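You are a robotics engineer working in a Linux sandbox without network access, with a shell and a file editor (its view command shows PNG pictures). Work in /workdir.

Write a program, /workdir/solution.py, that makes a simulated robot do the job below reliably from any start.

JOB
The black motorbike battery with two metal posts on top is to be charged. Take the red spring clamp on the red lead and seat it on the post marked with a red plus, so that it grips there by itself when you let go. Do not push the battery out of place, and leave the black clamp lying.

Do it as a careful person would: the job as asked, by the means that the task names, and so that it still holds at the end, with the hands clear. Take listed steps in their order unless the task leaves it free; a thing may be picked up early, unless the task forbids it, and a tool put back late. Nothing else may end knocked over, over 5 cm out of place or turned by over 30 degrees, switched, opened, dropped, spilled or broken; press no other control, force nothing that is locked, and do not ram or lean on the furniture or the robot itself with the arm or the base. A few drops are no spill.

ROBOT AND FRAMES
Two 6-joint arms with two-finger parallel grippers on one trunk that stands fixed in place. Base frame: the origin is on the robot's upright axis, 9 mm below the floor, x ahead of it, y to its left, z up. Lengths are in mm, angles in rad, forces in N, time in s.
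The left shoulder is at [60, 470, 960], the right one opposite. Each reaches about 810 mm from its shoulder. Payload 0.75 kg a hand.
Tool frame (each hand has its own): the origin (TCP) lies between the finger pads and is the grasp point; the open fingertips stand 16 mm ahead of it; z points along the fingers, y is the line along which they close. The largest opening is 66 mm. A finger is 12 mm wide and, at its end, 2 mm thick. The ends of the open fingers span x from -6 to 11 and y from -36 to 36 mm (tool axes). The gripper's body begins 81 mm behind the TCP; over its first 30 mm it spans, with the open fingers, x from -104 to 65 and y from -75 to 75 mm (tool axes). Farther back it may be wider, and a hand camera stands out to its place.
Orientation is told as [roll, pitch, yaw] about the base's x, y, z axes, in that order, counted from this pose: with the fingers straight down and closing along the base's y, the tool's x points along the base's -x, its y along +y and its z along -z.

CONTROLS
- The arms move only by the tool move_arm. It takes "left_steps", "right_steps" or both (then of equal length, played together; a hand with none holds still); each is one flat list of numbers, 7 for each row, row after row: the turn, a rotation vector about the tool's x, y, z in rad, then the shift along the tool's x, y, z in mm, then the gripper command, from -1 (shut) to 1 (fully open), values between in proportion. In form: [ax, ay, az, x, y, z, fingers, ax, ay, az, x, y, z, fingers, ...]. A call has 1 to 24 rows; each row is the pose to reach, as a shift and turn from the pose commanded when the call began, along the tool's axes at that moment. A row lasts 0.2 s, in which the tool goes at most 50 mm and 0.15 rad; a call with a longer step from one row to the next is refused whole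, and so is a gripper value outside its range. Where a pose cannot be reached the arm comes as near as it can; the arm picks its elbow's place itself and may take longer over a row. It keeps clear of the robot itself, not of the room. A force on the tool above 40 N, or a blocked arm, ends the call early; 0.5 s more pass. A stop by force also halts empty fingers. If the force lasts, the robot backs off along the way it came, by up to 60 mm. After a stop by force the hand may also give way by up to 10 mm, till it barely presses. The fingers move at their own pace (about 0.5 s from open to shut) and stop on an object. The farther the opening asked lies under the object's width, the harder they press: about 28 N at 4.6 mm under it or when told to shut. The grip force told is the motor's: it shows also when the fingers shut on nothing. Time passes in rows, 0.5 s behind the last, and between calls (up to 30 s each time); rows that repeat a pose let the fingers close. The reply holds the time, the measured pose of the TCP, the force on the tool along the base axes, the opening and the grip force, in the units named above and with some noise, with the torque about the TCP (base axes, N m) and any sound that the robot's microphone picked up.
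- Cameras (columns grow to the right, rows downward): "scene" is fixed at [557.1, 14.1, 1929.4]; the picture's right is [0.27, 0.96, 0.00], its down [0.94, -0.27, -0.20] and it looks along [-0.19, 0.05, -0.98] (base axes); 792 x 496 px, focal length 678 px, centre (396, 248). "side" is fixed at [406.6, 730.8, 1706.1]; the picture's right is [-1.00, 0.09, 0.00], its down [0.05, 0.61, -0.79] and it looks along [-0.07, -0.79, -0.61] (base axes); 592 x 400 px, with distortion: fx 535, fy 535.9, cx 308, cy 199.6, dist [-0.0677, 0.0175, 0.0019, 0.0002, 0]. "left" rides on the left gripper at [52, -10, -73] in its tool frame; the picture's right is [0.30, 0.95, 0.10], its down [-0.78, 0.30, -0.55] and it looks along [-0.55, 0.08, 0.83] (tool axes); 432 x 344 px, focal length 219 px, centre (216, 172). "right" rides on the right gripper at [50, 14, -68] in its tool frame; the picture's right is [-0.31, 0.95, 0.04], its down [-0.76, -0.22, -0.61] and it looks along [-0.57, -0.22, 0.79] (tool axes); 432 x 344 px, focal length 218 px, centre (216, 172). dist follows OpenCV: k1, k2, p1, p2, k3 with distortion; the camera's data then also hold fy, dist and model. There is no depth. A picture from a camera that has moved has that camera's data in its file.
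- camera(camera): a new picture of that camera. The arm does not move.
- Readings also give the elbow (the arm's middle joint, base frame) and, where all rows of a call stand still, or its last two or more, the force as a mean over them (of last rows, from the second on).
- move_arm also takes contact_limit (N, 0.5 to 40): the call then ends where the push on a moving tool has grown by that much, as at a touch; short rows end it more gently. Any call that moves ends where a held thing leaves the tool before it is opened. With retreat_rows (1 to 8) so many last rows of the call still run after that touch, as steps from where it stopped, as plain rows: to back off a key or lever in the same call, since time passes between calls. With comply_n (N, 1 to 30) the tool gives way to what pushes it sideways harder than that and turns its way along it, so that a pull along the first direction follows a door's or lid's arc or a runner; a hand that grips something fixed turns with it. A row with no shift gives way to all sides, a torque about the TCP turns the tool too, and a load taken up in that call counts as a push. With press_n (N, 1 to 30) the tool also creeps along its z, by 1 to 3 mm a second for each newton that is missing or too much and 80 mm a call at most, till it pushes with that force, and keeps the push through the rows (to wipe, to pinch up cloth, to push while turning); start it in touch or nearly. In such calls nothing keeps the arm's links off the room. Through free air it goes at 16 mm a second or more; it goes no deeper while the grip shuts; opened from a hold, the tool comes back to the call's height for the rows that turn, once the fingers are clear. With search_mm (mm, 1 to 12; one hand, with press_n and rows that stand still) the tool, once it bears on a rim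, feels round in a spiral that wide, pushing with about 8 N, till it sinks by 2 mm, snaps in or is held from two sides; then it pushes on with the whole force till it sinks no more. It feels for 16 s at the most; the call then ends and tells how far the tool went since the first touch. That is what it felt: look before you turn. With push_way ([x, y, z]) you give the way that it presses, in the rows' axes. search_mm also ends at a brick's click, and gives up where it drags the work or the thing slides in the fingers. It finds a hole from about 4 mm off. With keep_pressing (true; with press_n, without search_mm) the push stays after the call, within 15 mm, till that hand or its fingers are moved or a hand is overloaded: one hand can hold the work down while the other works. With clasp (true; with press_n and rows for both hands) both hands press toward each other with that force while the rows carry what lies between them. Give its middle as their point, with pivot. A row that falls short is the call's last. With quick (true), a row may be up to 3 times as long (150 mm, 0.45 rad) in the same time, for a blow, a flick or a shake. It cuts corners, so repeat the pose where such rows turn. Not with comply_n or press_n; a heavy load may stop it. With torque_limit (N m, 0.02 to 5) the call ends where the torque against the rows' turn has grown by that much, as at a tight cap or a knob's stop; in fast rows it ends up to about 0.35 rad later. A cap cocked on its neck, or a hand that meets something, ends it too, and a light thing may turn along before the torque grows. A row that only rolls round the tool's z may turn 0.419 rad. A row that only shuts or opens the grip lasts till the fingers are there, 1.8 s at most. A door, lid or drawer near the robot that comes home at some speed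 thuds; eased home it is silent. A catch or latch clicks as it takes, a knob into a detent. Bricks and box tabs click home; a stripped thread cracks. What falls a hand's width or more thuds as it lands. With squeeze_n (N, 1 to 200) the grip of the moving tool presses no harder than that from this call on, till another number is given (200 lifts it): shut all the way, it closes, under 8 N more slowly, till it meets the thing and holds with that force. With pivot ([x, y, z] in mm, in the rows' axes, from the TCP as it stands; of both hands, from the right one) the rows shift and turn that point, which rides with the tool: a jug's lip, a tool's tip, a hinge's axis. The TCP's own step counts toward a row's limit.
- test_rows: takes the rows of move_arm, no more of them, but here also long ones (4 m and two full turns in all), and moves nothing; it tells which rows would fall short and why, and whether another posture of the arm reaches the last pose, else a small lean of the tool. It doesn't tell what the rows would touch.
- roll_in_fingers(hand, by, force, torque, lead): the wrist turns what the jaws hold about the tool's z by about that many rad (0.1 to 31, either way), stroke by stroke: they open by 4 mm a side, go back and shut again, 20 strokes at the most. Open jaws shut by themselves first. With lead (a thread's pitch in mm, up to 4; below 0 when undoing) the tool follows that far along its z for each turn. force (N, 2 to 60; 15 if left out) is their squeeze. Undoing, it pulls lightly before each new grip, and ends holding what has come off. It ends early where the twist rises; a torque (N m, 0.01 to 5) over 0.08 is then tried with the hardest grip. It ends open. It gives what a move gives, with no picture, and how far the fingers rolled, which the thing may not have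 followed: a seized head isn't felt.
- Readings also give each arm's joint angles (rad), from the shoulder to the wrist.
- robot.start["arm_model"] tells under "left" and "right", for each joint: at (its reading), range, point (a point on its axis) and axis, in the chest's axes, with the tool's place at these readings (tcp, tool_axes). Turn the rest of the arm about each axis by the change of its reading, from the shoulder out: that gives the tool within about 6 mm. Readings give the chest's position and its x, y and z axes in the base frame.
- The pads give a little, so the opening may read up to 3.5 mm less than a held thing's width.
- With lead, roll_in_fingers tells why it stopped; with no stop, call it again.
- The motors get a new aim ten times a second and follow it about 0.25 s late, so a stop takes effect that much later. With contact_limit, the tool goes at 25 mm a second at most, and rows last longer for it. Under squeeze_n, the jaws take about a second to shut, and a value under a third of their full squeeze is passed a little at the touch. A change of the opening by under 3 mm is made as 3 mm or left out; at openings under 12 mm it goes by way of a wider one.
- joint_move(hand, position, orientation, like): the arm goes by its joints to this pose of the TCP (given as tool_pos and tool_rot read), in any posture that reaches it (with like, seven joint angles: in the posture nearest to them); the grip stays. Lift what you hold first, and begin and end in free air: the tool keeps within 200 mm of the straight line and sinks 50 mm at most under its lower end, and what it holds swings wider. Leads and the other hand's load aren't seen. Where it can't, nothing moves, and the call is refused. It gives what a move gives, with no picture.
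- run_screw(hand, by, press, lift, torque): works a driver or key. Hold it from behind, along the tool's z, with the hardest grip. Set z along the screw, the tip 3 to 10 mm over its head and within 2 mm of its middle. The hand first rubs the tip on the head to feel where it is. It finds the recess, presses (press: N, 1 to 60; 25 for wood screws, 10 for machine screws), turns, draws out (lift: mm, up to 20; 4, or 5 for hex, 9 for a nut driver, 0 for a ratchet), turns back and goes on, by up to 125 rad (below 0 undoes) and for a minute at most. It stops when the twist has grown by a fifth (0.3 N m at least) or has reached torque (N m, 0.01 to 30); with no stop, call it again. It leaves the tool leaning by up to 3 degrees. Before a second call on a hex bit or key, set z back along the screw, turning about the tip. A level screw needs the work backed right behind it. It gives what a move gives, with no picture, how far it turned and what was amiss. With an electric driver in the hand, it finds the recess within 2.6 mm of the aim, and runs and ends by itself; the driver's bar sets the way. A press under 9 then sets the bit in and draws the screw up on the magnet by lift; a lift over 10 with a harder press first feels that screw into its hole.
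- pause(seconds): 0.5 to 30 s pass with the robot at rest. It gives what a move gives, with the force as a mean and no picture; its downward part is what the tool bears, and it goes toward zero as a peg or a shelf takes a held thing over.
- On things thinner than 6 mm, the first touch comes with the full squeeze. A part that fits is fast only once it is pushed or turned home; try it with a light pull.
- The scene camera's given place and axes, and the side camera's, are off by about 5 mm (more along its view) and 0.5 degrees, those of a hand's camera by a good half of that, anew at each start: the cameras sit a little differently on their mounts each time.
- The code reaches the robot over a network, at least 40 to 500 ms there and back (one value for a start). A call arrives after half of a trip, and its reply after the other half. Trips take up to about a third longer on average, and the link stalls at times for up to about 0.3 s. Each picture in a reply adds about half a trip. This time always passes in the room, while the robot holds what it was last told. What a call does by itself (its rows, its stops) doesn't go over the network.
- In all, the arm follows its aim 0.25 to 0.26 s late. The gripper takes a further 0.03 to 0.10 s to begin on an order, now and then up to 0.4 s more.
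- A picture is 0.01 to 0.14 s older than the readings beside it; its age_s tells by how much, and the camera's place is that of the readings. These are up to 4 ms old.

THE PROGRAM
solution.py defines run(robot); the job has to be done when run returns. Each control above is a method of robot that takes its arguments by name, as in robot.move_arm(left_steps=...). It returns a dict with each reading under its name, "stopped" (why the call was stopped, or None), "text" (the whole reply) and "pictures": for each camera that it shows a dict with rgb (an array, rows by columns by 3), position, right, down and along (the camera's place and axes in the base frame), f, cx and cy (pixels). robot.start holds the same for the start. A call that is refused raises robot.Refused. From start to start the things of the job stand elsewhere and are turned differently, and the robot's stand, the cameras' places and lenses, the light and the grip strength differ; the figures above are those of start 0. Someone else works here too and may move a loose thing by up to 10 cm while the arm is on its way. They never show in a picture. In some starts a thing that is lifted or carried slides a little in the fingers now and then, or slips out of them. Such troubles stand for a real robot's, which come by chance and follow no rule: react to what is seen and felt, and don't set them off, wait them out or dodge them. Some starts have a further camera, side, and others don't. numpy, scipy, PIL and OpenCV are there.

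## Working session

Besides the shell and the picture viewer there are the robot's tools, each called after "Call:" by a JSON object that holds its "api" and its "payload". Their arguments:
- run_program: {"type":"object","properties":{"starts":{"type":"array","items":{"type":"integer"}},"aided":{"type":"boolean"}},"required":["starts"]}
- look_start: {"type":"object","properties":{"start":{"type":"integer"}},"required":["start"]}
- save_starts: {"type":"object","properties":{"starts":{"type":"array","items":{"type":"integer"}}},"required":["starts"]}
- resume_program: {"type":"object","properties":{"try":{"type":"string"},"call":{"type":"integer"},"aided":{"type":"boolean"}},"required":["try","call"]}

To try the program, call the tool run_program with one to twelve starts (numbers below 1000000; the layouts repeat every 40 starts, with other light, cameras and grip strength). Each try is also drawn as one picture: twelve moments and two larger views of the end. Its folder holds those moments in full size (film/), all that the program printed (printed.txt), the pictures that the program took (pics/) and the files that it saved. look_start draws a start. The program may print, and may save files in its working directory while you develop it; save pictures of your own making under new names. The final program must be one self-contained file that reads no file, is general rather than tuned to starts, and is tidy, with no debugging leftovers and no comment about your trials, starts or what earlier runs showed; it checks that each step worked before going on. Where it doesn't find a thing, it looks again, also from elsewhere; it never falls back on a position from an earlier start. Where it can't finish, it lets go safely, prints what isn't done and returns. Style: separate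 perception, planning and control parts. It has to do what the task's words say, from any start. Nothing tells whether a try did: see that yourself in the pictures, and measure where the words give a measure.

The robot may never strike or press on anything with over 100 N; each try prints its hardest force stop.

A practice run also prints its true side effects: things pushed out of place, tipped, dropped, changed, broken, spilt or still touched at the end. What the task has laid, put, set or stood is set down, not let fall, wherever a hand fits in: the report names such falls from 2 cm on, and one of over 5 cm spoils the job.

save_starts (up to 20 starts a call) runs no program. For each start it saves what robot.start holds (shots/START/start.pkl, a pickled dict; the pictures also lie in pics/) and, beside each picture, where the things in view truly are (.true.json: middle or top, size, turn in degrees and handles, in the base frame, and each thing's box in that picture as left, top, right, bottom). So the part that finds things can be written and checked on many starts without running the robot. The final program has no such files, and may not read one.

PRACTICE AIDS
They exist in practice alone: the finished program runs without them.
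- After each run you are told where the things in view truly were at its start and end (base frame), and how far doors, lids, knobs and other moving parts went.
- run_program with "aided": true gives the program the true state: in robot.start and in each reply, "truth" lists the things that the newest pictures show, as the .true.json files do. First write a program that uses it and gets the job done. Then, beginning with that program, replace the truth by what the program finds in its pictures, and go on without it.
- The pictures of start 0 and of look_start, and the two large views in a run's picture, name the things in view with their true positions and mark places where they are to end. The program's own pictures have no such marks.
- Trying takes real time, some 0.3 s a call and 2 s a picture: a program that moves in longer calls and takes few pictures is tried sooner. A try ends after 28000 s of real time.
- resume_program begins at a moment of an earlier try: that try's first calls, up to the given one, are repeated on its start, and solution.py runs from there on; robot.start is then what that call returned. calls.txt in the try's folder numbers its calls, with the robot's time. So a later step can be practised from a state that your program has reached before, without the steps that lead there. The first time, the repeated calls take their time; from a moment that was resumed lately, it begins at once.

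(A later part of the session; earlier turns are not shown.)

```bash
cd /workdir && cat src/50_plan.py
```

```text
# ==================================================================================================
# Planning
# ==================================================================================================


class Kinematics:
    """One arm: waist, shoulder, elbow, forearm roll, wrist bend and hand roll, all zero with the
    arm stretched out ahead. The limits keep the wrist bent, away from its singular posture."""
    AXES = (Z, Y, Y, X, Y, X)
    LOWEST = np.array([-2.9, -3.0, 0.2, -2.9, 0.3, -2.95])
    HIGHEST = np.array([2.9, -0.2, 2.8, 2.9, 2.15, 2.95])

    def __init__(self, start, side):
        model = start['arm_model'][side]
        points = np.array([*model['point'], model['tcp']]) + start['chest position']
        self.shoulder = points[1]
        self.upper, self.fore, self.palm = norm(np.diff(points[1::2], axis=0))

    def chain(self, joints):
        """The tool's pose, and each joint's axis and place."""
        turned, place = np.eye(3), self.shoulder
        axes, places, links = [], [], (0, self.upper, self.fore, 0, 0, self.palm)
        for axis, angle, link in zip(self.AXES, joints, links):
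            axes.append(turned @ axis)
            places.append(place)
            turned = turned @ turn(axis * angle)
            place = place + turned[:, 0] * link
        return pose(turned @ turn(Y * np.pi / 2), place), np.array(axes), np.array(places)

    def tool(self, joints):
        return self.chain(joints)[0]

    def jacobian(self, joints):
        tool, axes, places = self.chain(joints)
        return np.hstack([np.cross(axes, tool[:3, 3] - places), axes]).T

    def rising(self, joints):
        """Joint changes that raise the tool by about 1 mm, sparing a nearly straight elbow."""
        weighted = self.jacobian(joints) * np.repeat((1, 1e4), 3)[:, None]
        return np.linalg.pinv(np.vstack([weighted, 110 * np.eye(6)[2]]))[:, 2]

    def joints(self, tool):
        """The joint angles for a tool pose; out of reach, the elbow comes out straight."""
        wrist = tool[:3, 3] - self.palm * tool[:3, 2] - self.shoulder
        upper, fore = self.upper, self.fore
        elbow = np.arccos(np.clip((wrist @ wrist - upper**2 - fore**2) / (2 * upper * fore), -1, 1))
        lift = (-np.arcsin(unit(wrist)[2])
                - np.arctan2(fore * np.sin(elbow), upper + fore * np.cos(elbow)))
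        forearm = turn(Z * heading(wrist)) @ turn(Y * (lift + elbow))
        hand = forearm.T @ tool[:3, :3] @ turn(-Y * np.pi / 2)
        return np.array([heading(wrist), lift, elbow, np.arctan2(hand[1, 0], -hand[2, 0]),
                         np.arccos(np.clip(hand[0, 0], -1, 1)), np.arctan2(hand[0, 1], hand[0, 2])])

    def strain(self, tool):
        """A cost that grows as elbow or wrist straighten; infinite out of reach."""
        joints = self.joints(tool)
        if np.any((joints < self.LOWEST) | (joints > self.HIGHEST)):
            return np.inf
        return 6 * max(0, 0.9 - joints[2]) ** 2 + 8 * max(0, 0.6 - joints[4]) ** 2

    def drawn_in(self, tool, elbow=0.65):
        """The pose, shifted level towards the shoulder if the elbow would be straighter than
        given, and with every joint within its limits."""
        wrist = tool[:3, 3] - self.palm * tool[:3, 2] - self.shoulder
        reach = (self.upper + self.fore) * np.cos(elbow / 2)
        excess = norm(wrist[:2]) - np.sqrt(max(reach**2 - wrist[2] ** 2, 0))
        joints = self.joints(shifted(tool, -max(excess, 0) * unit(wrist * (1, 1, 0))))
        return self.tool(np.clip(joints, self.LOWEST, self.HIGHEST))

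    def aloft(self, waist=0.0):
        """A pose well above the work, from which the hand's camera looks over the bench."""
        hand = pose(turn(-0.4 * Y) @ FINGERS_DOWN, (260, 0, 250))
        return pose(turn(Z * waist), self.shoulder) @ hand


@lru_cache
def hand_points(opening):
    """Points on the hand's surface, in the tool frame: fingers, rail, camera, bracket and wrist."""
    def span(low, high):
        return np.linspace(low, high, 2 + int(abs(high - low) // 15))
    finger = finger_shape(opening)[0].corners
    half = np.vstack([np.linspace(finger[:4], finger[4:], 7).reshape(-1, 3),
                      grid(span(-25, 26), span(opening / 2, opening / 2 + 30), [-70]),
                      grid(span(-34, 34), span(0, 35), (-81, -108)),
                      grid(span(-27, 27), [55], (-81, -108)),
                      grid(span(-20, 20), [75], (-81, -95, -108)),
                      grid(span(40, 66), span(0, 28), (-63, -85)),
                      grid(span(-112, -35), span(0, 23), (-82, -135)),
                      grid(span(-32, 32), span(0, 34), span(-125, -215))])
    return np.vstack([half, half * (1, -1, 1)])


def clearance(points, obstacles):
    return min((obstacle.distance(points).min() for obstacle in obstacles), default=np.inf)


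def crowding(tool, opening, obstacles):
    """A cost that grows as the hand nears an obstacle; infinite where they might touch."""
    room = clearance(moved(tool, hand_points(opening)), obstacles)
    return 0.01 * max(0, 18 - room) ** 2 if room > 5 else np.inf


def standing_above(clamp, battery):
    """The battery's parts that reach higher than a lying clamp's middle."""
    return [part for part in placed(BATTERY, battery) if part.corners[:, 2].max() > clamp[2, 3]]


def cheapest(options):
    """The (cost, choice) pair of least cost; the choice is None where all costs are infinite."""
    return min([(np.inf, None), *options], key=lambda option: option[0])


def raised(joints, angle):
    """The posture with the whole arm swung up about the shoulder."""
    return joints - angle * np.eye(6)[1]


def route(kinematics, start, goal, points, obstacles):
    """Joint postures from start to goal, the shoulder raised as the carried points need it."""
    @lru_cache
    def risk(begin, end):
        way = np.subtract(end, begin)
        count = int(norm(way) / 0.04) + 1
        rooms = [clearance(moved(kinematics.tool(begin + share * way), points), obstacles)
                 for share in np.arange(0.5, count) / count]
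        return norm(way) * np.mean(np.maximum(4.5 - np.array(rooms) / 10, 0) ** 3)

    options = []
    for first, last in grid(*[(0, 0.1, 0.2, 0.32, 0.5)] * 2):
        stops = [start, raised(start, first), raised(goal, last), goal]
        risks = [risk(tuple(begin), tuple(end)) for begin, end in zip(stops, stops[1:])]
        options.append((first + last + sum(risks), stops[1:]))
    return cheapest(options)[1]


@dataclass(frozen=True)
class Grasp:
    """A pinch across the clamp's jaw or handles. The fingers come from the clamp's x side, point
    towards its jaw by tilt, and lean about its length."""
    on_jaw: bool
    tilt: float
    lean: float = 0.0

    @property
    def opening(self):
        return 42.0 if self.on_jaw else 60.0

    @property
    def pose(self):
        """The tool's pose in the clamp's frame."""
        axes = turn(Z * self.lean) @ turn(-Y * self.tilt) @ np.array([-Z, -Y, -X]).T
        underside, along = (-JAW_THICKNESS / 2, 9.5 - 13 * self.tilt) if self.on_jaw else (-7, 52)
        height = underside + 1 + abs(np.sin(self.lean)) * self.opening / 2
        return pose(axes, np.array([height, height * np.tan(self.lean), along]) - axes @ FINGERTIP)

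    def fits(self, opening):
        return JAW_WIDTH - 3 < opening < JAW_WIDTH + 1 if self.on_jaw else 29 < opening < 44


def pick_up_options(kinematics, clamp, obstacles, on_jaw, tilt):
    for lean in np.linspace(-0.4, 0.4, 9):
        grasp = Grasp(on_jaw, tilt, lean)
        tool = clamp @ grasp.pose
        cost = kinematics.strain(tool) + (10 if on_jaw else 30) * lean**2
        if cost < np.inf:
            yield cost + crowding(tool, grasp.opening, obstacles), grasp


def on_post(battery, yaw):
    """The pose of the clamp standing upright on the plus post."""
    return battery @ pose(turn(Z * yaw), POST_TOP)


def plan_seat(kinematics, held, battery, tried=()):
    """The cost and yaw of the best way to stand a clamp, held at this pose, on the post. The
    fingers must not point upward, and the hand keeps off the far side, where the lead runs, and
    off the yaws that were tried in vain."""
    obstacles = placed([part for part in BATTERY if part.distance(POST_TOP) > 2], battery)
    options = []
    for yaw in np.arange(72) * np.pi / 36:
        tool = on_post(battery, yaw) @ inverse(held)
        ahead, _, upward = tool[:3, 2]
        cost = (2 * kinematics.strain(tool) + 0.1 * kinematics.joints(tool)[4]
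                + 2 * max(0, 0.4 - ahead) ** 2 + 0.5 * sum(np.cos(yaw - np.array(tried)) > 0.98))
        if cost < np.inf and upward < 0.12:
            options.append((cost + crowding(tool, JAW_WIDTH, obstacles), yaw))
    return cheapest(options)


def plan_view(kinematics, camera, held, battery, yaw, pitch):
    """A pose, the fingers pitched down by about this much, that shows the lid past the clamp."""
    eye = camera.mount[:3, 3]
    sight = unit(camera.outermost_sight + unit(held[:3, 3] - eye))
    options = []
    for nod, swing, distance in grid(np.linspace(0.3, 1.0, 8), (-0.3, 0, 0.3), (150, 185, 230)):
        axes = (on_post(battery, yaw + swing) @ Grasp(True, nod).pose)[:3, :3]
        tool = pose(axes, moved(battery, POST_TOP * 0.6) - axes @ (eye + distance * sight))
        cost = 4 * (nod - pitch) ** 2 + 3 * swing**2 + abs(distance - 185) / 200
        options.append((cost + min(20, kinematics.strain(tool)), tool))
    return kinematics.drawn_in(cheapest(options)[1], 0.4)


def plan_hover(camera, held, seat, pitch, stand_off):
    """The tool's pose, pitched down by at least this much, with the jaw so far over its seat that
    the camera sees the post down to its foot, and then drawn back along the line of sight."""
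    tool = pose(turn(min(0, tilt_of(held) - pitch) * Y)) @ inverse(held)
    eye, sight = (tool @ camera.mount)[:3, 3], tool[:3, :3] @ camera.outermost_sight
    eye_above_lid = 3 - 0.65 * sight[2] * norm(eye)
    rise = max(14, eye_above_lid - POST_TOP[2] - eye[2]) * Z
    return seat @ shifted(tool, rise + stand_off * unit(eye + rise))


def plan_pushes():
    """Offsets from the seen post, and forces, with which to try the clamp: it snaps on only when
    well centred. The hardest pushes come last, as they can make it slide in the fingers."""
    aims = [0 * X] + [turn(Z * sixth * np.pi / 3) @ (2.8 * X) for sixth in (3, 5, 1, 4, 0, 2)]
    return [(aim, 27.0) for aim in aims] + [(aim, 35.0) for aim in aims[:4]]


BEST_GRASP, HANDLE_GRASP = Grasp(True, 0.35), Grasp(False, 0.0)


def plan_handover(giver, taker, held, grasp, clamp, battery):
    """The cost and pose of the clamp in the air between the hands, about upright and facing the
    taker, who is to get this grasp."""
    middle = np.array([clamp[0, 3], (giver.shoulder + taker.shoulder)[1] / 2,
                       bench_level(battery) + 220])
    facing, obstacles = heading(taker.shoulder - giver.shoulder), placed(BATTERY, battery)
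    nod = max(0, -0.3 - tilt_of(held)) * Y
    options = []
    for x, y, z, swing in grid((-40, 0, 40, 80), (-60, 0, 60), (0, 40), (-0.3, 0, 0.3)):
        where = pose(turn(Z * (facing + swing)) @ turn(nod), middle + (x, y, z))
        giving = where @ HALF_TURN @ inverse(held)
        cost = giver.strain(giving) + taker.strain(where @ grasp.pose)
        if cost < np.inf:
            cost += sum(crowding(shifted(tool, -20 * Z), FULL_OPENING, obstacles)
                        for tool in (giving, where @ grasp.pose))
            options.append((cost + (80 - x + z) / 200 + swing**2, where))
    return cheapest(options)


def plan_pick_up(arms, clamp, battery):
    """The arm and grasp to begin with: by the jaw to seat the clamp directly, else by the handles
    to hand it over, else by the jaw to hand it over and take it back, else in any way that lets
    it be laid somewhere better."""
    obstacles, options = standing_above(clamp, battery), []
    seating = {arm: plan_seat(arm.kinematics, inverse(BEST_GRASP.pose), battery)[0] for arm in arms}
    for arm, other in (arms, arms[::-1]):
        own, others = arm.kinematics, other.kinematics
        for on_jaw, tilt in itertools.product((True, False), np.linspace(0.45, -0.6, 15)):
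            cost, grasp = cheapest(pick_up_options(own, clamp, obstacles, on_jaw, tilt))
            if cost >= cheapest(options)[0]:
                continue
            held = inverse(Grasp(on_jaw, tilt).pose)
            if on_jaw:
                onward = min(plan_seat(own, held, battery)[0] + 4 * (tilt - 0.35) ** 2,
                             5 + tilt**2 + seating[arm])
            elif cost + 2 < cheapest(options)[0] and -0.35 < tilt < 0.1:
                onward = (2 + tilt**2 + seating[other]
                          + plan_handover(own, others, held, BEST_GRASP, clamp, battery)[0])
            else:
                continue
            options.append((cost + min(onward, 10 + tilt**2), (arm, grasp)))
    return cheapest(options)[1]


def plan_lift(kinematics, tool, clamp, battery):
    """The posture with the clamp lifted clear. The wrist swings it away from the bench's edge as
    far as there is room and reach to spare, though no farther in than the battery stands."""
    inward, wrist = unit(clamp[:3, 2] * (1, 1, 0)), moved(tool, -kinematics.palm * Z)
    way_in = min((battery - tool)[:3, 3] @ inward, (clamp - tool)[:3, 3] @ inward + 85)
    options = [(0, tool)]
    for way in np.linspace(0, np.clip(way_in, 0, 80), 5):
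        if kinematics.strain(shifted(clamp @ Grasp(True, -0.3).pose, (way + 30) * inward)) < 1:
            swing = way / kinematics.palm
            swung = pose(turn(swing * np.cross(inward, Z)), wrist) @ shifted(tool, -wrist)
            options.append((crowding(swung, 50.0, standing_above(clamp, battery)) - swing, swung))
    joints = kinematics.joints(cheapest(options)[1])
    return raised(joints, 145 / norm(tool[:3, 3] - kinematics.shoulder))


def plan_pull(kinematics, tool, held, clamp, battery):
    """The postures at the start and end of a pull that draws the lead from under the battery.
    The handles point along the lead, which rises at a slope where it neither carries the battery
    along nor rolls it away. On its way there the hand should swing out over the bench."""
    line = turn(Z * np.copysign(2.25, (clamp - battery)[1, 3])) @ turn(-Y * (np.pi / 2 + 1.08))
    now, options = kinematics.joints(tool), []
    for roll in np.arange(32) * np.pi / 16:
        taut = pose(line @ turn(Z * roll), far_corner(battery)) @ shifted(inverse(held), -490 * Z)
        end = kinematics.joints(taut)
        start = end + (0, 0.19, 0.13, 0, 0, 0)
        inward = max(0, (tool - kinematics.tool((now + start) / 2))[0, 3] + 50)
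        options.append((kinematics.strain(taut) + norm(start - now) + inward / 20, (start, end)))
    return cheapest(options)[1]


def plan_put_down(kinematics, held, clamp, battery):
    """The tool's poses for laying the clamp near where it lay or, failing that, on the lid. Where
    its handles hang down, they touch first and the hand comes down in an arc about their ends."""
    droop = max(0, -0.1 - tilt_of(held))
    flat = pivoted(held, droop)
    half = HANDLE_ENDS / 2
    spots = [(np.hypot(y, z) / 150 + abs(swing),
              clamp @ pose(turn(X * swing), half + (0, y, z)) @ pose(place=-half))
             for y, z, swing in grid((-45, -25, 0, 25, 45), (0, 30), (-0.6, -0.3, 0, 0.3, 0.6))]
    spots += [(5, battery @ pose(turn(Z * yaw)) @ pose(LYING, (-42, 0, JAW_THICKNESS / 2)))
              for yaw in np.outer((1, -1), (0.8, 1.2, 1.6, 2.0, 2.4)).flat]
    options = []
    for detour, spot in spots:
        obstacles = standing_above(spot, battery)
        retaking = min(2, crowding(spot @ BEST_GRASP.pose, 50.0, obstacles))
        for lean in (-0.4, -0.2, 0, 0.2, 0.4):
            tool = spot @ pose(turn(Z * lean), 15 * abs(lean) * X) @ inverse(flat)
            cost = detour + retaking + kinematics.strain(tool) + 10 * lean**2
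            if cost < cheapest(options)[0]:
                arc = [shifted(tool, tool[:3, :3] @ moved(flat - pivoted(held, angle), HANDLE_ENDS))
                       for angle in np.linspace(0, droop, 6)]
                options.append((cost + crowding(tool, 50.0, obstacles), arc))
    return cheapest(options)[1]
```

```bash
cd /workdir && cat src/70_control.py src/90_job.py
```

```text
# ==================================================================================================
# Control
# ==================================================================================================


class Setback(Exception):
    """A step did not work out."""


class Unfit(Setback):
    """The job cannot be done with the present hold on the clamp."""


class Arm:
    """Moves one arm. Its joints are soft and stick, so exact poses are always entered from the
    same side, with the command set off by what the readings show to be missing."""
    STIFFNESS = np.array([150, 145, 300, 50, 50, 20]) * 1000.0  # N mm / rad
    STICKING = np.array([0.012, 0.045, 0.025, 0.015, 0.015, 0.015])
    LIMITS = Kinematics.LOWEST - 0.1, Kinematics.HIGHEST + 0.04

    def __init__(self, robot, side):
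        self.robot, self.side = robot, side
        self.kinematics = Kinematics(robot.start, side)
        self.readings = robot.start
        self.command = self.tool
        self.fingers = 1.0
        self.offset = np.zeros(6)
        self.heard = ''
        self.camera = HandCamera(robot, self)

    @property
    def tool(self):
        axes = Rotation.from_euler('xyz', self.readings[self.side + '_tool_rot']).as_matrix()
        return pose(axes @ FINGERS_DOWN, self.readings[self.side + '_tool_pos'])

    @property
    def opening(self):
        return self.readings[self.side + '_finger_gap']

    @property
    def force(self):
        latest = self.readings[self.side + '_force']
        return np.array(self.readings.get(self.side + '_mean force', latest))

    def play(self, tools):
        """Command one pose a row."""
        for first in range(0, len(tools), 24):
            batch = tools[first:first + 24]
            steps = [inverse(self.command) @ tool for tool in batch]
            rows = np.ravel([[*turn_vector(step), *step[:3, 3], self.fingers] for step in steps])
            try:
                self.readings = self.robot.move_arm(**{self.side + '_steps': rows.tolist()})
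            except self.robot.Refused as refusal:
                raise Setback(f'the {self.side} arm refused a move: {refusal}') from refusal
            self.heard += str(self.readings.get('heard', ''))
            self.command = batch[-1]
            if self.readings['stopped'] or np.any(apart(self.command, self.tool) > (120, 0.4)):
                self.command = self.tool
                raise Setback(f"the {self.side} arm: {self.readings['stopped'] or 'fell short'}")

    def glide(self, *postures, pace=25.0, rest=1):
        """Go through joint postures, at most pace mm a row, and rest for some rows."""
        here, path = self.kinematics.joints(self.command), []
        for there in np.clip(postures, *self.LIMITS):
            rates = np.array([self.kinematics.jacobian(joints) @ (there - here)
                              for joints in np.linspace(here, there, 5)])
            rows = max(norm(rates[:, :3]).max() / pace, norm(rates[:, 3:]).max() / 0.1)
            path.extend(np.linspace(here, there, int(rows) + 2)[1:])
            here = there
        self.play([self.kinematics.tool(joints) for joints in path + [here] * rest])

    def posture(self, tool):
        joints = self.kinematics.joints(tool)
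        if np.any(joints != np.clip(joints, *self.LIMITS)):
            raise Setback(f'the {self.side} arm cannot reach there')
        return joints

    def settle(self, tool, tolerance):
        """Come down on a pose, again and again until the readings are within tolerance of it,
        easing off where something bears the hand."""
        goal = self.posture(tool)
        rising, levers = self.kinematics.rising(goal), self.kinematics.jacobian(goal)[2]
        run_up = 12 * rising + self.STICKING * (1, -1, -1, *np.copysign(1, rising[3:]))
        for gain in (1.0, 0.7, 0.5, 0.5):
            aim = goal + self.offset
            self.glide(aim + run_up, aim + run_up, aim, pace=10)
            missing = goal - self.kinematics.joints(self.tool)
            relief = max(0, self.force[2] - 10) * levers / self.STIFFNESS
            self.offset = np.clip(self.offset + gain * missing + relief, -0.06, 0.06)
            if norm((self.tool - tool)[:3, 3] * (1, 1, 0.5)) < tolerance:
                break

    def press(self, tool, force):
        """From settled just above a pose, bear on what is there with about this force."""
        goal = self.posture(tool)
        give = force @ self.kinematics.jacobian(goal)[:3] / self.STIFFNESS
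        self.glide(goal + self.offset + give, pace=4, rest=3)

    def land(self, tool, force):
        """Come down lightly on what lies at a pose, and again while the readings show the tool to
        have landed beside it. Returns the pose last aimed at."""
        aim, beside = tool, np.zeros(3)
        for _ in range(3):
            aim = shifted(aim, -0.7 * beside)
            self.settle(shifted(aim, 5 * Z), 1.2)
            self.press(aim, -force * Z)
            beside = (self.tool - tool)[:3, 3] * (1, 1, 0)
            if norm(beside) < 0.9 or 'snap' in self.heard:
                break
        return aim

    def touch_down(self, way):
        """Follow poses down to a little above the last, then feel for what bears the hand."""
        above = [shifted(tool, max(0, (way[-1] - tool)[2, 3] + 24) * Z) for tool in way]
        self.glide(*[self.posture(self.kinematics.drawn_in(tool, 0.3)) for tool in above], pace=10)
        self.settle(above[-1], 5)
        start = self.tool
        for depth in range(4, 50, 4):
            self.press(shifted(start, -depth * Z), 0 * Z)
            if (start - self.tool)[2, 3] < depth - 7:
                break

    def set_opening(self, opening):
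        self.fingers = 2 * opening / FULL_OPENING - 1
        self.play([self.command] * 4)


# ==================================================================================================
# The job
# ==================================================================================================


@dataclass
class Hold:
    """The clamp in a hand, with its pose in that hand's tool frame."""
    arm: Arm
    grasp: Grasp
    pose: np.ndarray

    @property
    def lost(self):
        return self.arm.opening < JAW_THICKNESS - 2

    def follow(self, view, slide):
        """Take in a view from the holding hand; tells whether it showed the clamp."""
        found = find_held(view, self.pose, slide, 0.015 if self.grasp.on_jaw else 0.1)
        if found:
            self.pose = inverse(view.tool) @ found.pose
        return found is not None

    def look(self, slide=1.5):
        """Take a view from the holding hand, and make sure that the hold is still sound."""
        if self.lost:
            raise Setback('the clamp slipped out of the fingers')
        view = self.arm.camera.look()
        if not self.follow(view, slide):
            raise Unfit('the clamp is not to be seen between the fingers')
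        pads_from_end = moved(inverse(self.pose), PAD)[2]
        if abs(tilt_of(self.pose) - self.grasp.tilt) > 0.45 or pads_from_end < 2:
            raise Unfit('the clamp has shifted too far between the fingers')
        view.blockers += placed(CLAMP, view.tool @ self.pose)
        return view


class Job:
    ATTEMPTS = 12

    def __init__(self, robot):
        self.robot = robot
        self.arms = [Arm(robot, side) for side in ('left', 'right')]
        self.battery = self.clamp = self.first_place = self.hold = self.seated = None
        self.lead_caught, self.yaws_tried = False, []

    # ---- Getting about ----

    def other(self, arm):
        return self.arms[arm is self.arms[0]]

    def free_arms(self):
        return [self.other(self.hold.arm)] if self.hold else self.arms

    def obstacles(self, arm):
        found = [Solid(moved(self.other(arm).tool, hand_points(FULL_OPENING)))]
        if self.battery is not None:
            found += [bench_under(self.battery), *placed(BATTERY, self.battery)]
        if self.seated is not None:
            found += placed(CLAMP, self.seated)
        return found

    def travel(self, arm, tool):
        points = hand_points(FULL_OPENING)
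        if arm not in self.free_arms():
            points = np.vstack([points, corners_of(CLAMP, self.hold.pose)])
        start = arm.kinematics.joints(arm.command)
        arm.glide(*route(arm.kinematics, start, arm.posture(tool), points, self.obstacles(arm)))

    def park(self, arm, waist=0.0):
        if apart(arm.tool, arm.kinematics.aloft(waist))[0] > 80:
            self.travel(arm, arm.kinematics.aloft(waist))

    # ---- Looking ----

    def fixed_views(self):
        return (take_view(self.robot, camera) for camera in ('scene', 'side')
                if camera in self.robot.start['pictures'])

    def all_views(self):
        """Views from the fixed cameras and the free hands, the arms in one place after another."""
        for inward in (0, 0.8, -0.6):
            for arm in self.free_arms():
                self.park(arm, -inward if arm.side == 'left' else inward)
            yield from self.fixed_views()
            yield from (arm.camera.look() for arm in self.free_arms())

    def locate_battery(self, views):
        ahead = pose(place=np.add(self.robot.start['chest position'], (450, 0, 40)))
        expected, radius = (ahead, 850) if self.battery is None else (self.battery, 300)
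        for view in views:
            if found := find(view, BATTERY, np.eye(3), expected, radius):
                if self.battery is None:
                    self.lead_caught = stands_on_lead(view, levelled(found.pose))
                self.battery = levelled(found.pose)
                return True
        return False

    def locate_clamp(self, views):
        """Look for the red clamp on the bench around the battery, and on its lid."""
        for view in views:
            for level, radius in ((-BATTERY_HEIGHT, 600), (0, 150)):
                expected = self.battery @ pose(LYING, Z * (level + JAW_THICKNESS / 2))
                if found := find(view, CLAMP, LYING, expected, radius):
                    self.clamp = levelled(found.pose, LYING)
                    return True
        return False

    def stands_on_post(self):
        guess = Estimate(self.seated, spread(3, 0.06))
        return any(best_fit(view, CLAMP, [guess.loosened(0, 0.005, view.pose)], FAIR)
                   for view in self.fixed_views())

    def survey(self):
        if not self.locate_battery(self.all_views()):
            raise Setback('the battery is not to be seen')
        if not self.locate_clamp(self.all_views()):
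            raise Setback('the red clamp is not to be seen')
        if self.first_place is None:
            self.first_place = self.clamp

    # ---- Taking hold and letting go ----

    def approach(self, arm, grasp, clamp):
        """Bring the open hand before the clamp's expected pose and find the clamp from there."""
        self.travel(arm, arm.kinematics.drawn_in(clamp @ shifted(grasp.pose, 150 * X)))
        view = arm.camera.look()
        found = find(view, CLAMP, LYING, clamp, 180)
        if not found:
            raise Setback('the clamp is not where it was')
        return Track(CLAMP, found, view.tool)

    @staticmethod
    def take_hold(arm, grasp, track):
        """Close in on the clamp step by step, looking after each, and shut the fingers on it."""
        arm.set_opening(grasp.opening)
        for short, tolerance in ((70, 20), (25, 2.5), (0, 3), (0, 2), (0, 2)):
            target = track.pose @ shifted(grasp.pose, short * X)
            arm.settle(arm.kinematics.drawn_in(target) if short > 50 else target, tolerance)
            if not track.update(arm.camera.look()):
                raise Setback('lost sight of the clamp')
            miss = moved(inverse(track.pose) @ track.tool, FINGERTIP) - moved(grasp.pose, FINGERTIP)
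            if np.all(np.abs(miss) < (2, 4, 1.5)):
                break
        arm.set_opening(0)
        return Hold(arm, grasp, inverse(track.tool) @ track.pose)

    def lift(self):
        """Lift the clamp a little, so that it squares up between the pads, and then clear."""
        arm, start = self.hold.arm, self.hold.arm.command
        arm.glide(arm.posture(shifted(start, 25 * Z)), pace=10)
        if not self.hold.grasp.fits(arm.opening):
            self.hold = None
            arm.glide(arm.posture(start), pace=10)
            raise Setback('the fingers did not close on the clamp as meant')
        self.hold.look(2.5)
        arm.glide(plan_lift(arm.kinematics, arm.command, self.first_place, self.battery))

    @staticmethod
    def let_go(arm, opening=FULL_OPENING):
        arm.set_opening(opening)
        back = shifted(arm.tool, -70 * arm.tool[:3, 2] + 20 * Z)
        elbow = np.clip(arm.kinematics.joints(arm.tool)[2] - 0.25, 0.3, 0.55)
        arm.glide(arm.posture(arm.kinematics.drawn_in(back, elbow)), pace=10)

    # ---- Steps ----

    def pick_up(self):
        """Take up the clamp, planning anew if it or the battery has moved in the meantime."""
        self.survey()
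        for _ in range(3):
            plan = plan_pick_up(self.arms, self.clamp, self.battery)
            if plan is None:
                raise Setback('neither hand can reach the clamp')
            arm, grasp = plan
            self.park(self.other(arm))
            track, battery = self.approach(arm, grasp, self.clamp), self.battery
            self.locate_battery(self.fixed_views())
            if np.any(apart(self.clamp, track.pose) > (45, 0.3)):
                self.clamp = levelled(track.pose, LYING)
            elif np.all(apart(self.battery, battery) < (15, 0.15)):
                self.hold = self.take_hold(arm, grasp, track)
                self.lift()
                return
        raise Setback('the things keep changing place')

    def short_of_lead(self):
        """Whether the lead may not reach: it is caught under the battery and the clamp has far to
        go from there, or seating it keeps failing."""
        to_post = moved(self.battery, POST_TOP) - far_corner(self.battery)
        far_to_go = norm(to_post[:2]) > 2 * POST_TOP[0] or not self.hold.grasp.on_jaw
        failures = len(self.yaws_tried)
        return failures > 1 or self.lead_caught and (far_to_go or failures > 0)

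    def draw_slack(self):
        """Pull the lead steeply up from under the battery, and come back."""
        hold, arm, here = self.hold, self.hold.arm, self.hold.arm.command
        hold.look(2.5)
        if pull := plan_pull(arm.kinematics, here, hold.pose, self.first_place, self.battery):
            start, end = pull
            self.travel(arm, arm.kinematics.tool(start))
            with suppress(Setback):  # a lead that holds fast only ends the pull early
                arm.glide(end, pace=8)
            arm.glide(start)
            self.travel(arm, here)

    def hand_over(self, grasp):
        """Hold the clamp upright for the other hand to take it with this grasp."""
        given, taker = self.hold, self.other(self.hold.arm)
        _, where = plan_handover(given.arm.kinematics, taker.kinematics, given.pose, grasp,
                                 self.first_place, self.battery)
        if where is None:
            raise Unfit('the clamp cannot be handed over')
        self.travel(given.arm, where @ HALF_TURN @ inverse(given.pose))
        where = given.look(4).tool @ given.pose @ HALF_TURN
        taken = self.take_hold(taker, grasp, self.approach(taker, grasp, where))
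        if not grasp.fits(taker.opening):
            raise Setback('the other hand did not get hold of the clamp')
        self.hold = taken
        self.let_go(given.arm)

    def get_seating_hold(self):
        """Pass the clamp between the hands until the hold suits the post; returns the yaw at
        which to seat it."""
        for _ in range(3):
            hold, other = self.hold, self.other(self.hold.arm)
            self.park(other)
            hold.look(2.5 if hold.grasp.on_jaw else 4)
            seater, grasp = other, BEST_GRASP
            if hold.grasp.on_jaw:
                _, yaw = plan_seat(hold.arm.kinematics, hold.pose, self.battery, self.yaws_tried)
                if yaw is not None:
                    return yaw
                seater, grasp = hold.arm, HANDLE_GRASP
            if plan_seat(seater.kinematics, inverse(BEST_GRASP.pose), self.battery)[1] is None:
                break
            self.hand_over(grasp)
        raise Unfit('the post cannot be reached with this hold')

    def find_post(self, yaw):
        """Bring the lid into the holding hand's view and start following it."""
        arm = self.hold.arm
        for pitch in (0.8, 0.6, 1.0):
            self.travel(arm, plan_view(arm.kinematics, arm.camera, self.hold.pose, self.battery,
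                                       yaw, pitch))
            view = self.hold.look(2.5)
            if found := find(view, BATTERY, np.eye(3), self.battery, 180):
                if np.any(apart(found.pose, self.battery) > (50, 0.3)):
                    self.battery = levelled(found.pose)
                    break
                return Track(BATTERY, found, view.tool)
        raise Setback('the battery is not where it was')

    def line_up(self, track, yaw, from_afar):
        """Hover over the post, looking down on it steeply at first and with the clamp upright at
        last. Returns the tool's pose, as the readings have it, with the jaw on the post's top."""
        hold, arm, unseen = self.hold, self.hold.arm, 0
        flattest = min(0.3, tilt_of(hold.pose) + 0.1)
        hovers = [(0.62, 45), (0.55, 10)] if from_afar else []
        hovers += [(pitch, 2) for pitch in np.arange(0.38, flattest, -0.17)] + [(-np.inf, 0)] * 3
        for pitch, stand_off in hovers:
            hover = plan_hover(arm.camera, hold.pose, on_post(track.pose, yaw), pitch, stand_off)
            arm.settle(arm.kinematics.drawn_in(hover, 0.5 if stand_off else 0.2), 4 + stand_off / 3)
            unseen = 0 if track.update(hold.look()) else unseen + 1
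            if unseen > 1:
                raise Setback('lost sight of the post')
            miss = inverse(on_post(track.pose, yaw)) @ track.tool @ hold.pose
            if not stand_off and norm(miss[:2, 3]) < 4 and angle_between(miss[:3, 2], Z) < 0.05:
                break
        return shifted(track.tool, -on_post(self.battery, yaw)[:3, :3] @ miss[:3, 3])

    def push_on(self, contact, hardest):
        """Push down harder and harder, unless the jaw sinks past the post; tells whether the
        clamp snapped on."""
        arm, force = self.hold.arm, 6.0
        arm.heard = ''
        contact = arm.land(contact, force)
        while 'snap' not in arm.heard and max(force, norm(arm.force)) < hardest - 1:
            force += np.clip(0.7 * (hardest - norm(arm.force)), 1, 6)
            arm.press(contact, -force * Z)
            if (contact - arm.tool)[2, 3] > 9:
                break
        arm.press(contact, 0 * Z)
        return 'snap' in arm.heard

    def seat(self, yaw):
        self.yaws_tried.append(yaw)
        track, seat = self.find_post(yaw), on_post(self.battery, yaw)
        for count, (offset, hardest) in enumerate(plan_pushes()):
            contact = self.line_up(track, yaw, from_afar=count == 0)
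            if self.push_on(shifted(contact, seat[:3, :3] @ offset), hardest):
                self.seated = seat
                return
        raise Unfit('the clamp did not snap on')

    def release(self):
        """Let go, take the hand away, and see that the clamp stays on the post."""
        arm = self.hold.arm
        track = Track(CLAMP, Estimate(arm.tool @ self.hold.pose, spread(3, 0.08)), arm.tool)
        self.hold = None
        self.let_go(arm)
        seen = track.update(arm.camera.look())
        self.park(arm)
        if not (seen or self.stands_on_post()):
            self.seated = None
            raise Setback('the clamp did not stay on the post')

    def put_down(self):
        hold, arm = self.hold, self.hold.arm
        hold.follow(arm.camera.look(), 2.5)
        way = plan_put_down(arm.kinematics, hold.pose, self.first_place, self.battery)
        if way is None:
            raise Setback('there is no place to lay the clamp')
        self.travel(arm, arm.kinematics.drawn_in(shifted(way[0], 90 * Z)))
        arm.touch_down(way)
        self.hold = None
        self.let_go(arm, hold.grasp.opening)

    def recover(self, setback):
        """Get to where an attempt can begin: a sound hold or none, and the free fingers open."""
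        if self.hold and self.hold.lost:
            self.hold = None
        for arm in self.free_arms():
            if arm.fingers < 1:
                self.let_go(arm, max(arm.opening, BEST_GRASP.opening))
                arm.set_opening(FULL_OPENING)
        if self.hold and isinstance(setback, Unfit):
            self.put_down()

    def attempt(self):
        if not self.hold:
            self.pick_up()
        if self.short_of_lead():
            self.draw_slack()
        self.locate_battery(self.fixed_views())
        self.seat(self.get_seating_hold())
        self.release()

    def run(self):
        setback = None
        for _ in range(self.ATTEMPTS):
            try:
                self.recover(setback)
                self.attempt()
                print('The red clamp grips the plus post.')
                return
            except Setback as latest:
                setback = latest
                print(f'Setback: {setback}.')
        try:
            self.recover(Unfit())
        except Setback as latest:
            print(f'Setback: {latest}.')
        print('Not done: the red clamp is not seated on the plus post.')


def run(robot):
    Job(robot).run()
```

```bash
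cd /workdir && mkdir -p keep && rm -rf keep/src_043 && cp -r src keep/src_043 && ./build.sh tail && cat dev/tail.py && cat dev/held.py && cat dev/full.py && cat dev/lib.py && cat dev/t_all.py && cat dev/ed.py
```

```text
# ---------------------------------------------------------------- development only
import pickle, time, traceback
np.set_printoptions(precision=2, suppress=True, linewidth=200)
_run, _fit = run, fit_pose
FITS = []
def fit_pose(view, shape, guess, region=None):
    e = _fit(view, shape, guess, region); blockers = view.blockers
    name = 'clamp' if shape is CLAMP else 'battery' if shape is BATTERY else 'fingers'
    d = inverse(guess.pose) @ e.pose
    FITS.append(dict(n=len(LOG) - 1, pic=view.pic, cam=view.pose.copy(), name=name, guess=(guess.pose, guess.covariance), pose=e.pose, cov=e.covariance, support=[e.quality], slant=view.slant,
                     blockers=[(b.corners, b.rounding) for b in blockers]))
    print(f'      fit{len(FITS) - 1}', name, e.pose[:3, 3].round(1), 'd', d[:3, 3].round(1), (turn_vector(d) * 57.3).round(1), 'Q', round(float(e.quality), 2))
    return e
_vinit = View.__init__
def _vi(self, picture):
    _vinit(self, picture); self.pic = picture
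View.__init__ = _vi
LOG = []
class Proxy:
    def __init__(s, robot):
        s.r = robot; s.start = robot.start; s.Refused = robot.Refused; LOG.append(('start', robot.start))
    def move_arm(s, **kw):
        r = s.r.move_arm(**kw); LOG.append(('move', r)); h = 'left' if 'left_steps' in kw else 'right'
        who = [f.name for f in traceback.extract_stack()][-5:-2]
        print(len(LOG) - 1, h[0], '>'.join(w for w in who if w != 'glide'), r['clock'], r[h + '_tool_pos'], 'e,w', round(r[h + '_joint angles'][3] - .197, 2), r[h + '_joint angles'][5], 'F', r.get(h + '_mean force', r[h + '_force']), 'gap', r[h + '_finger_gap'], r['stopped'] or '', r.get('heard', ''))
        return r
    def camera(s, **kw):
        r = s.r.camera(**kw); LOG.append(('cam', r))
        print(len(LOG) - 1, 'cam', kw['camera'], *[(t['centre'], t['yaw'], t['tilt']) for t in r.get('truth', []) if t['name'] in ('charging clamp', 'motorbike battery') and (t['name'][0] == 'm' or t['centre'][2] > 915)])
        return r
    def __getattr__(s, k): return getattr(s.r, k)
def run(robot):
    try: _run(Proxy(robot))
    finally:
        print('cpu', time.process_time())
        print(' ' * 4000)
        pickle.dump((LOG, FITS), open('log2.pkl', 'wb'))
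exec(open('/workdir/dev/fits.py').read().split("if __name__")[0])
L,F=log2(sys.argv[1]);lo,hi=(int(x) for x in sys.argv[2:4])
class R: pass
r=R();r.start=L[0][1];A={s:Arm(r,s) for s in('left','right')}
txt={int(l.split()[0]):l.strip() for l in open(glob.glob(f'/workdir/runs/{sys.argv[1]}/printed.txt')[0]) if l[0].isdigit()}
for n in range(lo,min(hi+1,len(L))):
    if L[n][0]=='move': print(txt[n][:150]);continue
    cam=list(L[n][1]['pictures'])[0];o=''
    for name in ('clamp','battery'):
        fs=[f for f in F if f['n']==n and f['name']==name]
        if fs and cam in A:
            f=max(fs,key=lambda f:f['support'][0]);h=A[cam].camera.mount@inverse(f['cam'])@f['pose']
            o+=f"  tilt {tilt_of(h):.2f} pad {moved(inverse(h),PAD).round(1)}" if name=='clamp' else f"  post {moved(h,POST_TOP).round(1)}"
            o+=f" Q{f['support'][0]:.2f}"
    t=[(t['centre'],t['tilt']) for t in L[n][1].get('truth',[]) if t['name']=='charging clamp' and t['centre'][2]>915]
    print(n,' ',cam,o,*t)
exec(open('/workdir/dev/fits.py').read().split("if __name__")[0])
# full.py size cols box run:n,n run:n
size,cols,bx=int(sys.argv[1]),int(sys.argv[2]),eval(sys.argv[3])
ims=[]
for a in sys.argv[4:]:
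  run,ns=a.split(':');L,F=log2(run)
  for n in map(int,ns.split(',')):
    ks=[k for k,f in enumerate(F) if f['n']==n and f['name']!='fingers']
    ks=list({F[k]['name']:k for k in sorted(ks,key=lambda k:sum(F[k]['support']))}.values())
    if ks: v=case(F[ks[0]])[0]
    else: v=View(list(L[n][1]['pictures'].values())[0])
    items=[(SH[F[k]['name']],F[k]['pose'],case(F[k])[3]) for k in ks]
    if not items: items=[(CLAMP,v.pose@pose(place=(0,0,-500)),())]
    ims.append(draw(v,items,size,label=f"{run} {n} fit{ks}",box_=bx or (*(v.size/2),v.size.max()/2)))
sheet(ims,cols)
import glob,pickle,sys,json,time
for _f in sorted(glob.glob('/workdir/src/[0-9]*.py')): exec(compile(open(_f).read(),_f,'exec'))
from PIL import Image
np.set_printoptions(precision=2,suppress=True,linewidth=200)
def TP(r,h): return pose(Rotation.from_euler('xyz', r[h + '_tool_rot']).as_matrix() @ FINGERS_DOWN, r[h + '_tool_pos'])
def shot(s): return pickle.load(open(f'/workdir/shots/{s}/start.pkl','rb'))
def log(n): return pickle.load(open(glob.glob(f'/workdir/runs/{n}*/log.pkl' if '_' not in n else f'/workdir/runs/{n}/log.pkl')[0],'rb'))
def pics(n,cam):
    out={};last={}
    for i,(t,r) in enumerate(log(n)):
        last={**last,**r}
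        if cam in r.get('pictures',{}): out[i]=(r['pictures'][cam],last)
    return out
def draw(view,items,size=400,pad=12,label='',box_=None):
    ols=[]
    for sh,w,*b in items:
        view.blockers=list(b[0]) if b else [];ols.append(Outline(view,sh,w))
    P=np.vstack([o.pixels for o in ols])
    if len(P)==0: P=np.array([[0,0],view.size])
    c=(P.min(0)+P.max(0))/2;r=(P.max(0)-P.min(0)).max()/2+pad
    if box_ is not None: c,r=np.array(box_[:2]),box_[2]
    k=size/2/r
    M=np.array([[k,0,size/2-k*c[0]],[0,k,size/2-k*c[1]]])
    im=cv2.warpAffine(((view.rgb/255)**.8*255).astype('u1'),M,(size,size),flags=cv2.INTER_CUBIC)
    for o in ols:
        if not len(o.pixels): continue
        off,f=o.measure(view,1.5)
        for p,g in zip(o.pixels,f&(abs(off)<1)):
            q=(M@[*p,1]*16).astype(int);cv2.circle(im,(int(q[0]),int(q[1])),18,(0,255,0) if g else (255,0,255),-1,cv2.LINE_AA,4)
    cv2.putText(im,label,(2,12),0,.42,(255,255,0),1,cv2.LINE_AA)
    return im
def sheet(ims,cols,f='/tmp/a.png'):
    ims=list(ims)
    while len(ims)%cols: ims.append(ims[0]*0)
    Image.fromarray(np.vstack([np.hstack(ims[i:i+cols]) for i in range(0,len(ims),cols)])).save(f)
def calibrate(make,p0,sig,cases,iters=6,search=True):
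    """cases: (view, guess, blockers, extra). Shared shape parameters, one pose a picture."""
    p=np.array(p0,float);sig=np.array(sig,float)
    W=[fit_pose(v,make(p,x),g,b).pose for v,g,b,x in cases]
    for it in range(iters):
        reach=max(1.5,4-it*.5)
        H=np.diag(1/sig**2);G=-(p-p0)/sig**2;keep=[];res=[]
        for (v,g,b,x),w in zip(cases,W):
            o=Outline(v,make(p,x),w,b);off,f=o.measure(v,reach);wt=f/(1+(off/(.3*reach))**2)
            A=np.einsum('pi,pij->pj',o.normals,o.motion);B=[]
            for k in range(len(p)):
                d=sig[k]*1e-3;q=p.copy();q[k]+=d;o2=Outline(v,make(q,x),w,b)
                D=o2.pixels[None]-o.pixels[:,None];j=norm(D).argmin(1);D=D[np.arange(len(j)),j]
                wt=wt*(norm(D)<.05);B.append((D*o.normals).sum(1)/d)
            B=np.array(B).T;Pi=np.linalg.inv(g.covariance);c=inverse(g.pose)@w
            Haa=Pi+(A.T*wt)@A;Hab=(A.T*wt)@B;ga=A.T@(wt*off)-Pi@np.r_[c[:3,3],turn_vector(c)]
            H+=(B.T*wt)@B-Hab.T@np.linalg.solve(Haa,Hab);G=G+B.T@(wt*off)-Hab.T@np.linalg.solve(Haa,ga)
            keep.append((Haa,Hab,ga));res.append(np.where(f,abs(off),9))
        dp=np.linalg.solve(H,G);p=p+dp
        W=[nudged(w,np.linalg.solve(Haa,ga-Hab@dp)) for w,(Haa,Hab,ga) in zip(W,keep)]
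    res=np.concatenate(res)
    print('params',p.round(3).tolist(),'\n +-',np.sqrt(np.diag(np.linalg.inv(H))).round(3).tolist(),'median res',np.median(res).round(2),'inl',(res<1).mean().round(2))
    return p,W
__name__='x';exec(open('t_find.py').read())
class R: pass
for s in eval(sys.argv[1]):
  for d in eval(sys.argv[2]):
    r=R();r.start=shot(s);B,C=truth(s);J=Job(r);t=time.time()
    if s==31: B=B@pose(place=(0,0,-52))@pose(turn(-X*np.pi/2))@pose(place=(0,0,52))
    C2=shifted(C,d*unit(C[:3,2]*(1,1,0)));p=plan_pick_up(J.arms,C2,B)
    if p is None: print(s,d,'NONE');continue
    a,g=p;k=a.kinematics;H=inverse(Grasp(g.on_jaw,g.tilt).pose);T=shifted(C2@g.pose,25*Z)
    o=f"{s}+{d} {a.side[0]}{'J' if g.on_jaw else 'H'} t{g.tilt:.2f} l{g.lean:.1f} e{k.joints(C2@g.pose)[2]:.2f} in{(k.tool(plan_lift(k,T,C,B))-T)[:3,3]@C[:3,2]:.0f}"
    for w in ([] if g.on_jaw and plan_seat(k,H,B)[1] is not None else [HANDLE_GRASP,BEST_GRASP] if g.on_jaw else [BEST_GRASP]):
        b=J.other(a);c,W=plan_handover(a.kinematics,b.kinematics,H,w,C,B)
        o+=f" >{c:.1f}"+(f" {W[:3,3].round()} {a.kinematics.joints(W@HALF_TURN@inverse(H))[2:].round(1)} {b.kinematics.joints(W@w.pose)[2:].round(1)}" if W is not None and len(sys.argv)>3 else '');a=b;H=inverse(w.pose)
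    print(o,f's{plan_seat(a.kinematics,H,B)[0]:.1f}',end='\n' if len(sys.argv)>3 else ' | ')
def sub(f,a,b):
    f='/workdir/src/'+[x for x in __import__('os').listdir('/workdir/src') if x.startswith(str(f))][0]
    s=open(f).read();assert s.count(a)==1,(f,a,s.count(a));open(f,'w').write(s.replace(a,b))
def block(f,a,b,new):
    f='/workdir/src/'+[x for x in __import__('os').listdir('/workdir/src') if x.startswith(str(f))][0]
    s=open(f).read();i=s.index(a);j=s.index(b,i+1) if b else len(s);open(f,'w').write(s[:i]+new+s[j:])
```

Call:
{"api": "run_program", "payload": {"starts": [30,70,110], "aided": true}}

```text
start 30: the program ran to its end; ended at 211 s after 87 calls; force stops 0; side effects: none; picture: runs/044_start30/film.png
truly, at the start (base frame, mm): charging clamp middle [562.0, 4.0, 885.0], turned -95.0 degrees; motorbike battery middle [626.0, -195.0, 946.0], turned 162.0 degrees; battery pack middle [551.0, -380.0, 904.0], turned -136.0 degrees; hand brush middle [647.0, 639.0, 916.0], turned -100.0 degrees
truly, at the end (base frame, mm): charging clamp middle [575.0, -178.0, 1057.0], turned -88.0 degrees; motorbike battery middle [626.0, -195.0, 946.0], turned 162.0 degrees; battery pack middle [551.0, -380.0, 904.0], turned -136.0 degrees; clean spark plug middle [568.0, -628.0, 887.0], turned -33.0 degrees
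truly, parts that move: charger mode dial turns from 0 (shut) to 90 (open) degrees: 0 at the start, 0 to 0 on the way, 0 at the end; battery charger switch turns from 0 (shut) to 90 (open) degrees: 0 at the start, 0 to 0 on the way, 0 at the end; electrics bench first drawer slides from 0 (shut) to 440 (open) mm: 0 at the start, 0 to 0 on the way, 0 at the end; tool pack charger switch turns from 0 (shut) to 90 (open) degrees: 0 at the start, 0 to 0 on the way, 0 at the end; electrics bench second drawer slides from 0 (shut) to 440 (open) mm: 61.1 at the start, 61.1 to 61.1 on the way, 61.1 at the end; electrics bench third drawer slides from 0 (shut) to 440 (open) mm: 84.4 at the start, 84.4 to 84.4 on the way, 84.4 at the end

start 70: the program ran to its end; ended at 192 s after 85 calls; force stops 0; side effects: none; picture: runs/044_start70/film.png
truly, at the start (base frame, mm): charging clamp middle [562.0, 4.0, 885.0], turned -95.0 degrees; motorbike battery middle [626.0, -196.0, 946.0], turned 162.0 degrees; battery pack middle [551.0, -380.0, 904.0], turned -136.0 degrees; hand brush middle [647.0, 638.0, 916.0], turned -100.0 degrees
truly, at the end (base frame, mm): charging clamp middle [575.0, -179.0, 1057.0], turned -34.0 degrees; motorbike battery middle [626.0, -196.0, 946.0], turned 162.0 degrees; battery pack middle [551.0, -380.0, 904.0], turned -136.0 degrees; clean spark plug middle [568.0, -628.0, 887.0], turned -33.0 degrees; hand brush middle [647.0, 638.0, 916.0], turned -100.0 degrees
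truly, parts that move: charger mode dial turns from 0 (shut) to 90 (open) degrees: 0 at the start, 0 to 0 on the way, 0 at the end; battery charger switch turns from 0 (shut) to 90 (open) degrees: 0 at the start, 0 to 0 on the way, 0 at the end; electrics bench first drawer slides from 0 (shut) to 440 (open) mm: 0 at the start, 0 to 0 on the way, 0 at the end; tool pack charger switch turns from 0 (shut) to 90 (open) degrees: 0 at the start, 0 to 0 on the way, 0 at the end; electrics bench second drawer slides from 0 (shut) to 440 (open) mm: 61.1 at the start, 61.1 to 61.1 on the way, 61.1 at the end; electrics bench third drawer slides from 0 (shut) to 440 (open) mm: 84.4 at the start, 84.4 to 84.4 on the way, 84.4 at the end

start 110: the program ran to its end; ended at 232 s after 109 calls; force stops 0; side effects: none; picture: runs/044_start110/film.png
truly, at the start (base frame, mm): charging clamp middle [562.0, 4.0, 885.0], turned -95.0 degrees; motorbike battery middle [626.0, -196.0, 946.0], turned 162.0 degrees; battery pack middle [551.0, -380.0, 904.0], turned -136.0 degrees; hand brush middle [647.0, 638.0, 916.0], turned -100.0 degrees
truly, at the end (base frame, mm): charging clamp middle [575.0, -179.0, 1057.0], turned -34.0 degrees; motorbike battery middle [626.0, -196.0, 946.0], turned 162.0 degrees; battery pack middle [551.0, -380.0, 904.0], turned -136.0 degrees; clean spark plug middle [568.0, -628.0, 887.0], turned -33.0 degrees; hand brush middle [647.0, 638.0, 916.0], turned -100.0 degrees
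truly, parts that move: charger mode dial turns from 0 (shut) to 90 (open) degrees: 0 at the start, 0 to 0 on the way, 0 at the end; battery charger switch turns from 0 (shut) to 90 (open) degrees: 0 at the start, 0 to 0 on the way, 0 at the end; electrics bench first drawer slides from 0 (shut) to 440 (open) mm: 0 at the start, 0 to 0 on the way, 0 at the end; tool pack charger switch turns from 0 (shut) to 90 (open) degrees: 0 at the start, 0 to 0 on the way, 0 at the end; electrics bench second drawer slides from 0 (shut) to 440 (open) mm: 61.1 at the start, 61.1 to 61.1 on the way, 61.1 at the end; electrics bench third drawer slides from 0 (shut) to 440 (open) mm: 84.4 at the start, 84.4 to 84.4 on the way, 84.4 at the end
```

```bash
cd /workdir && grep -h -E "Setback|grips|Not done" runs/044_*/printed.txt; ls runs | tail -8
```

```text
Setback: the other hand did not get hold of the clamp.
The red clamp grips the plus post.
The red clamp grips the plus post.
The red clamp grips the plus post.
042_start35
042_start36
042_start37
042_start38
042_start39
044_start110
044_start30
044_start70
```

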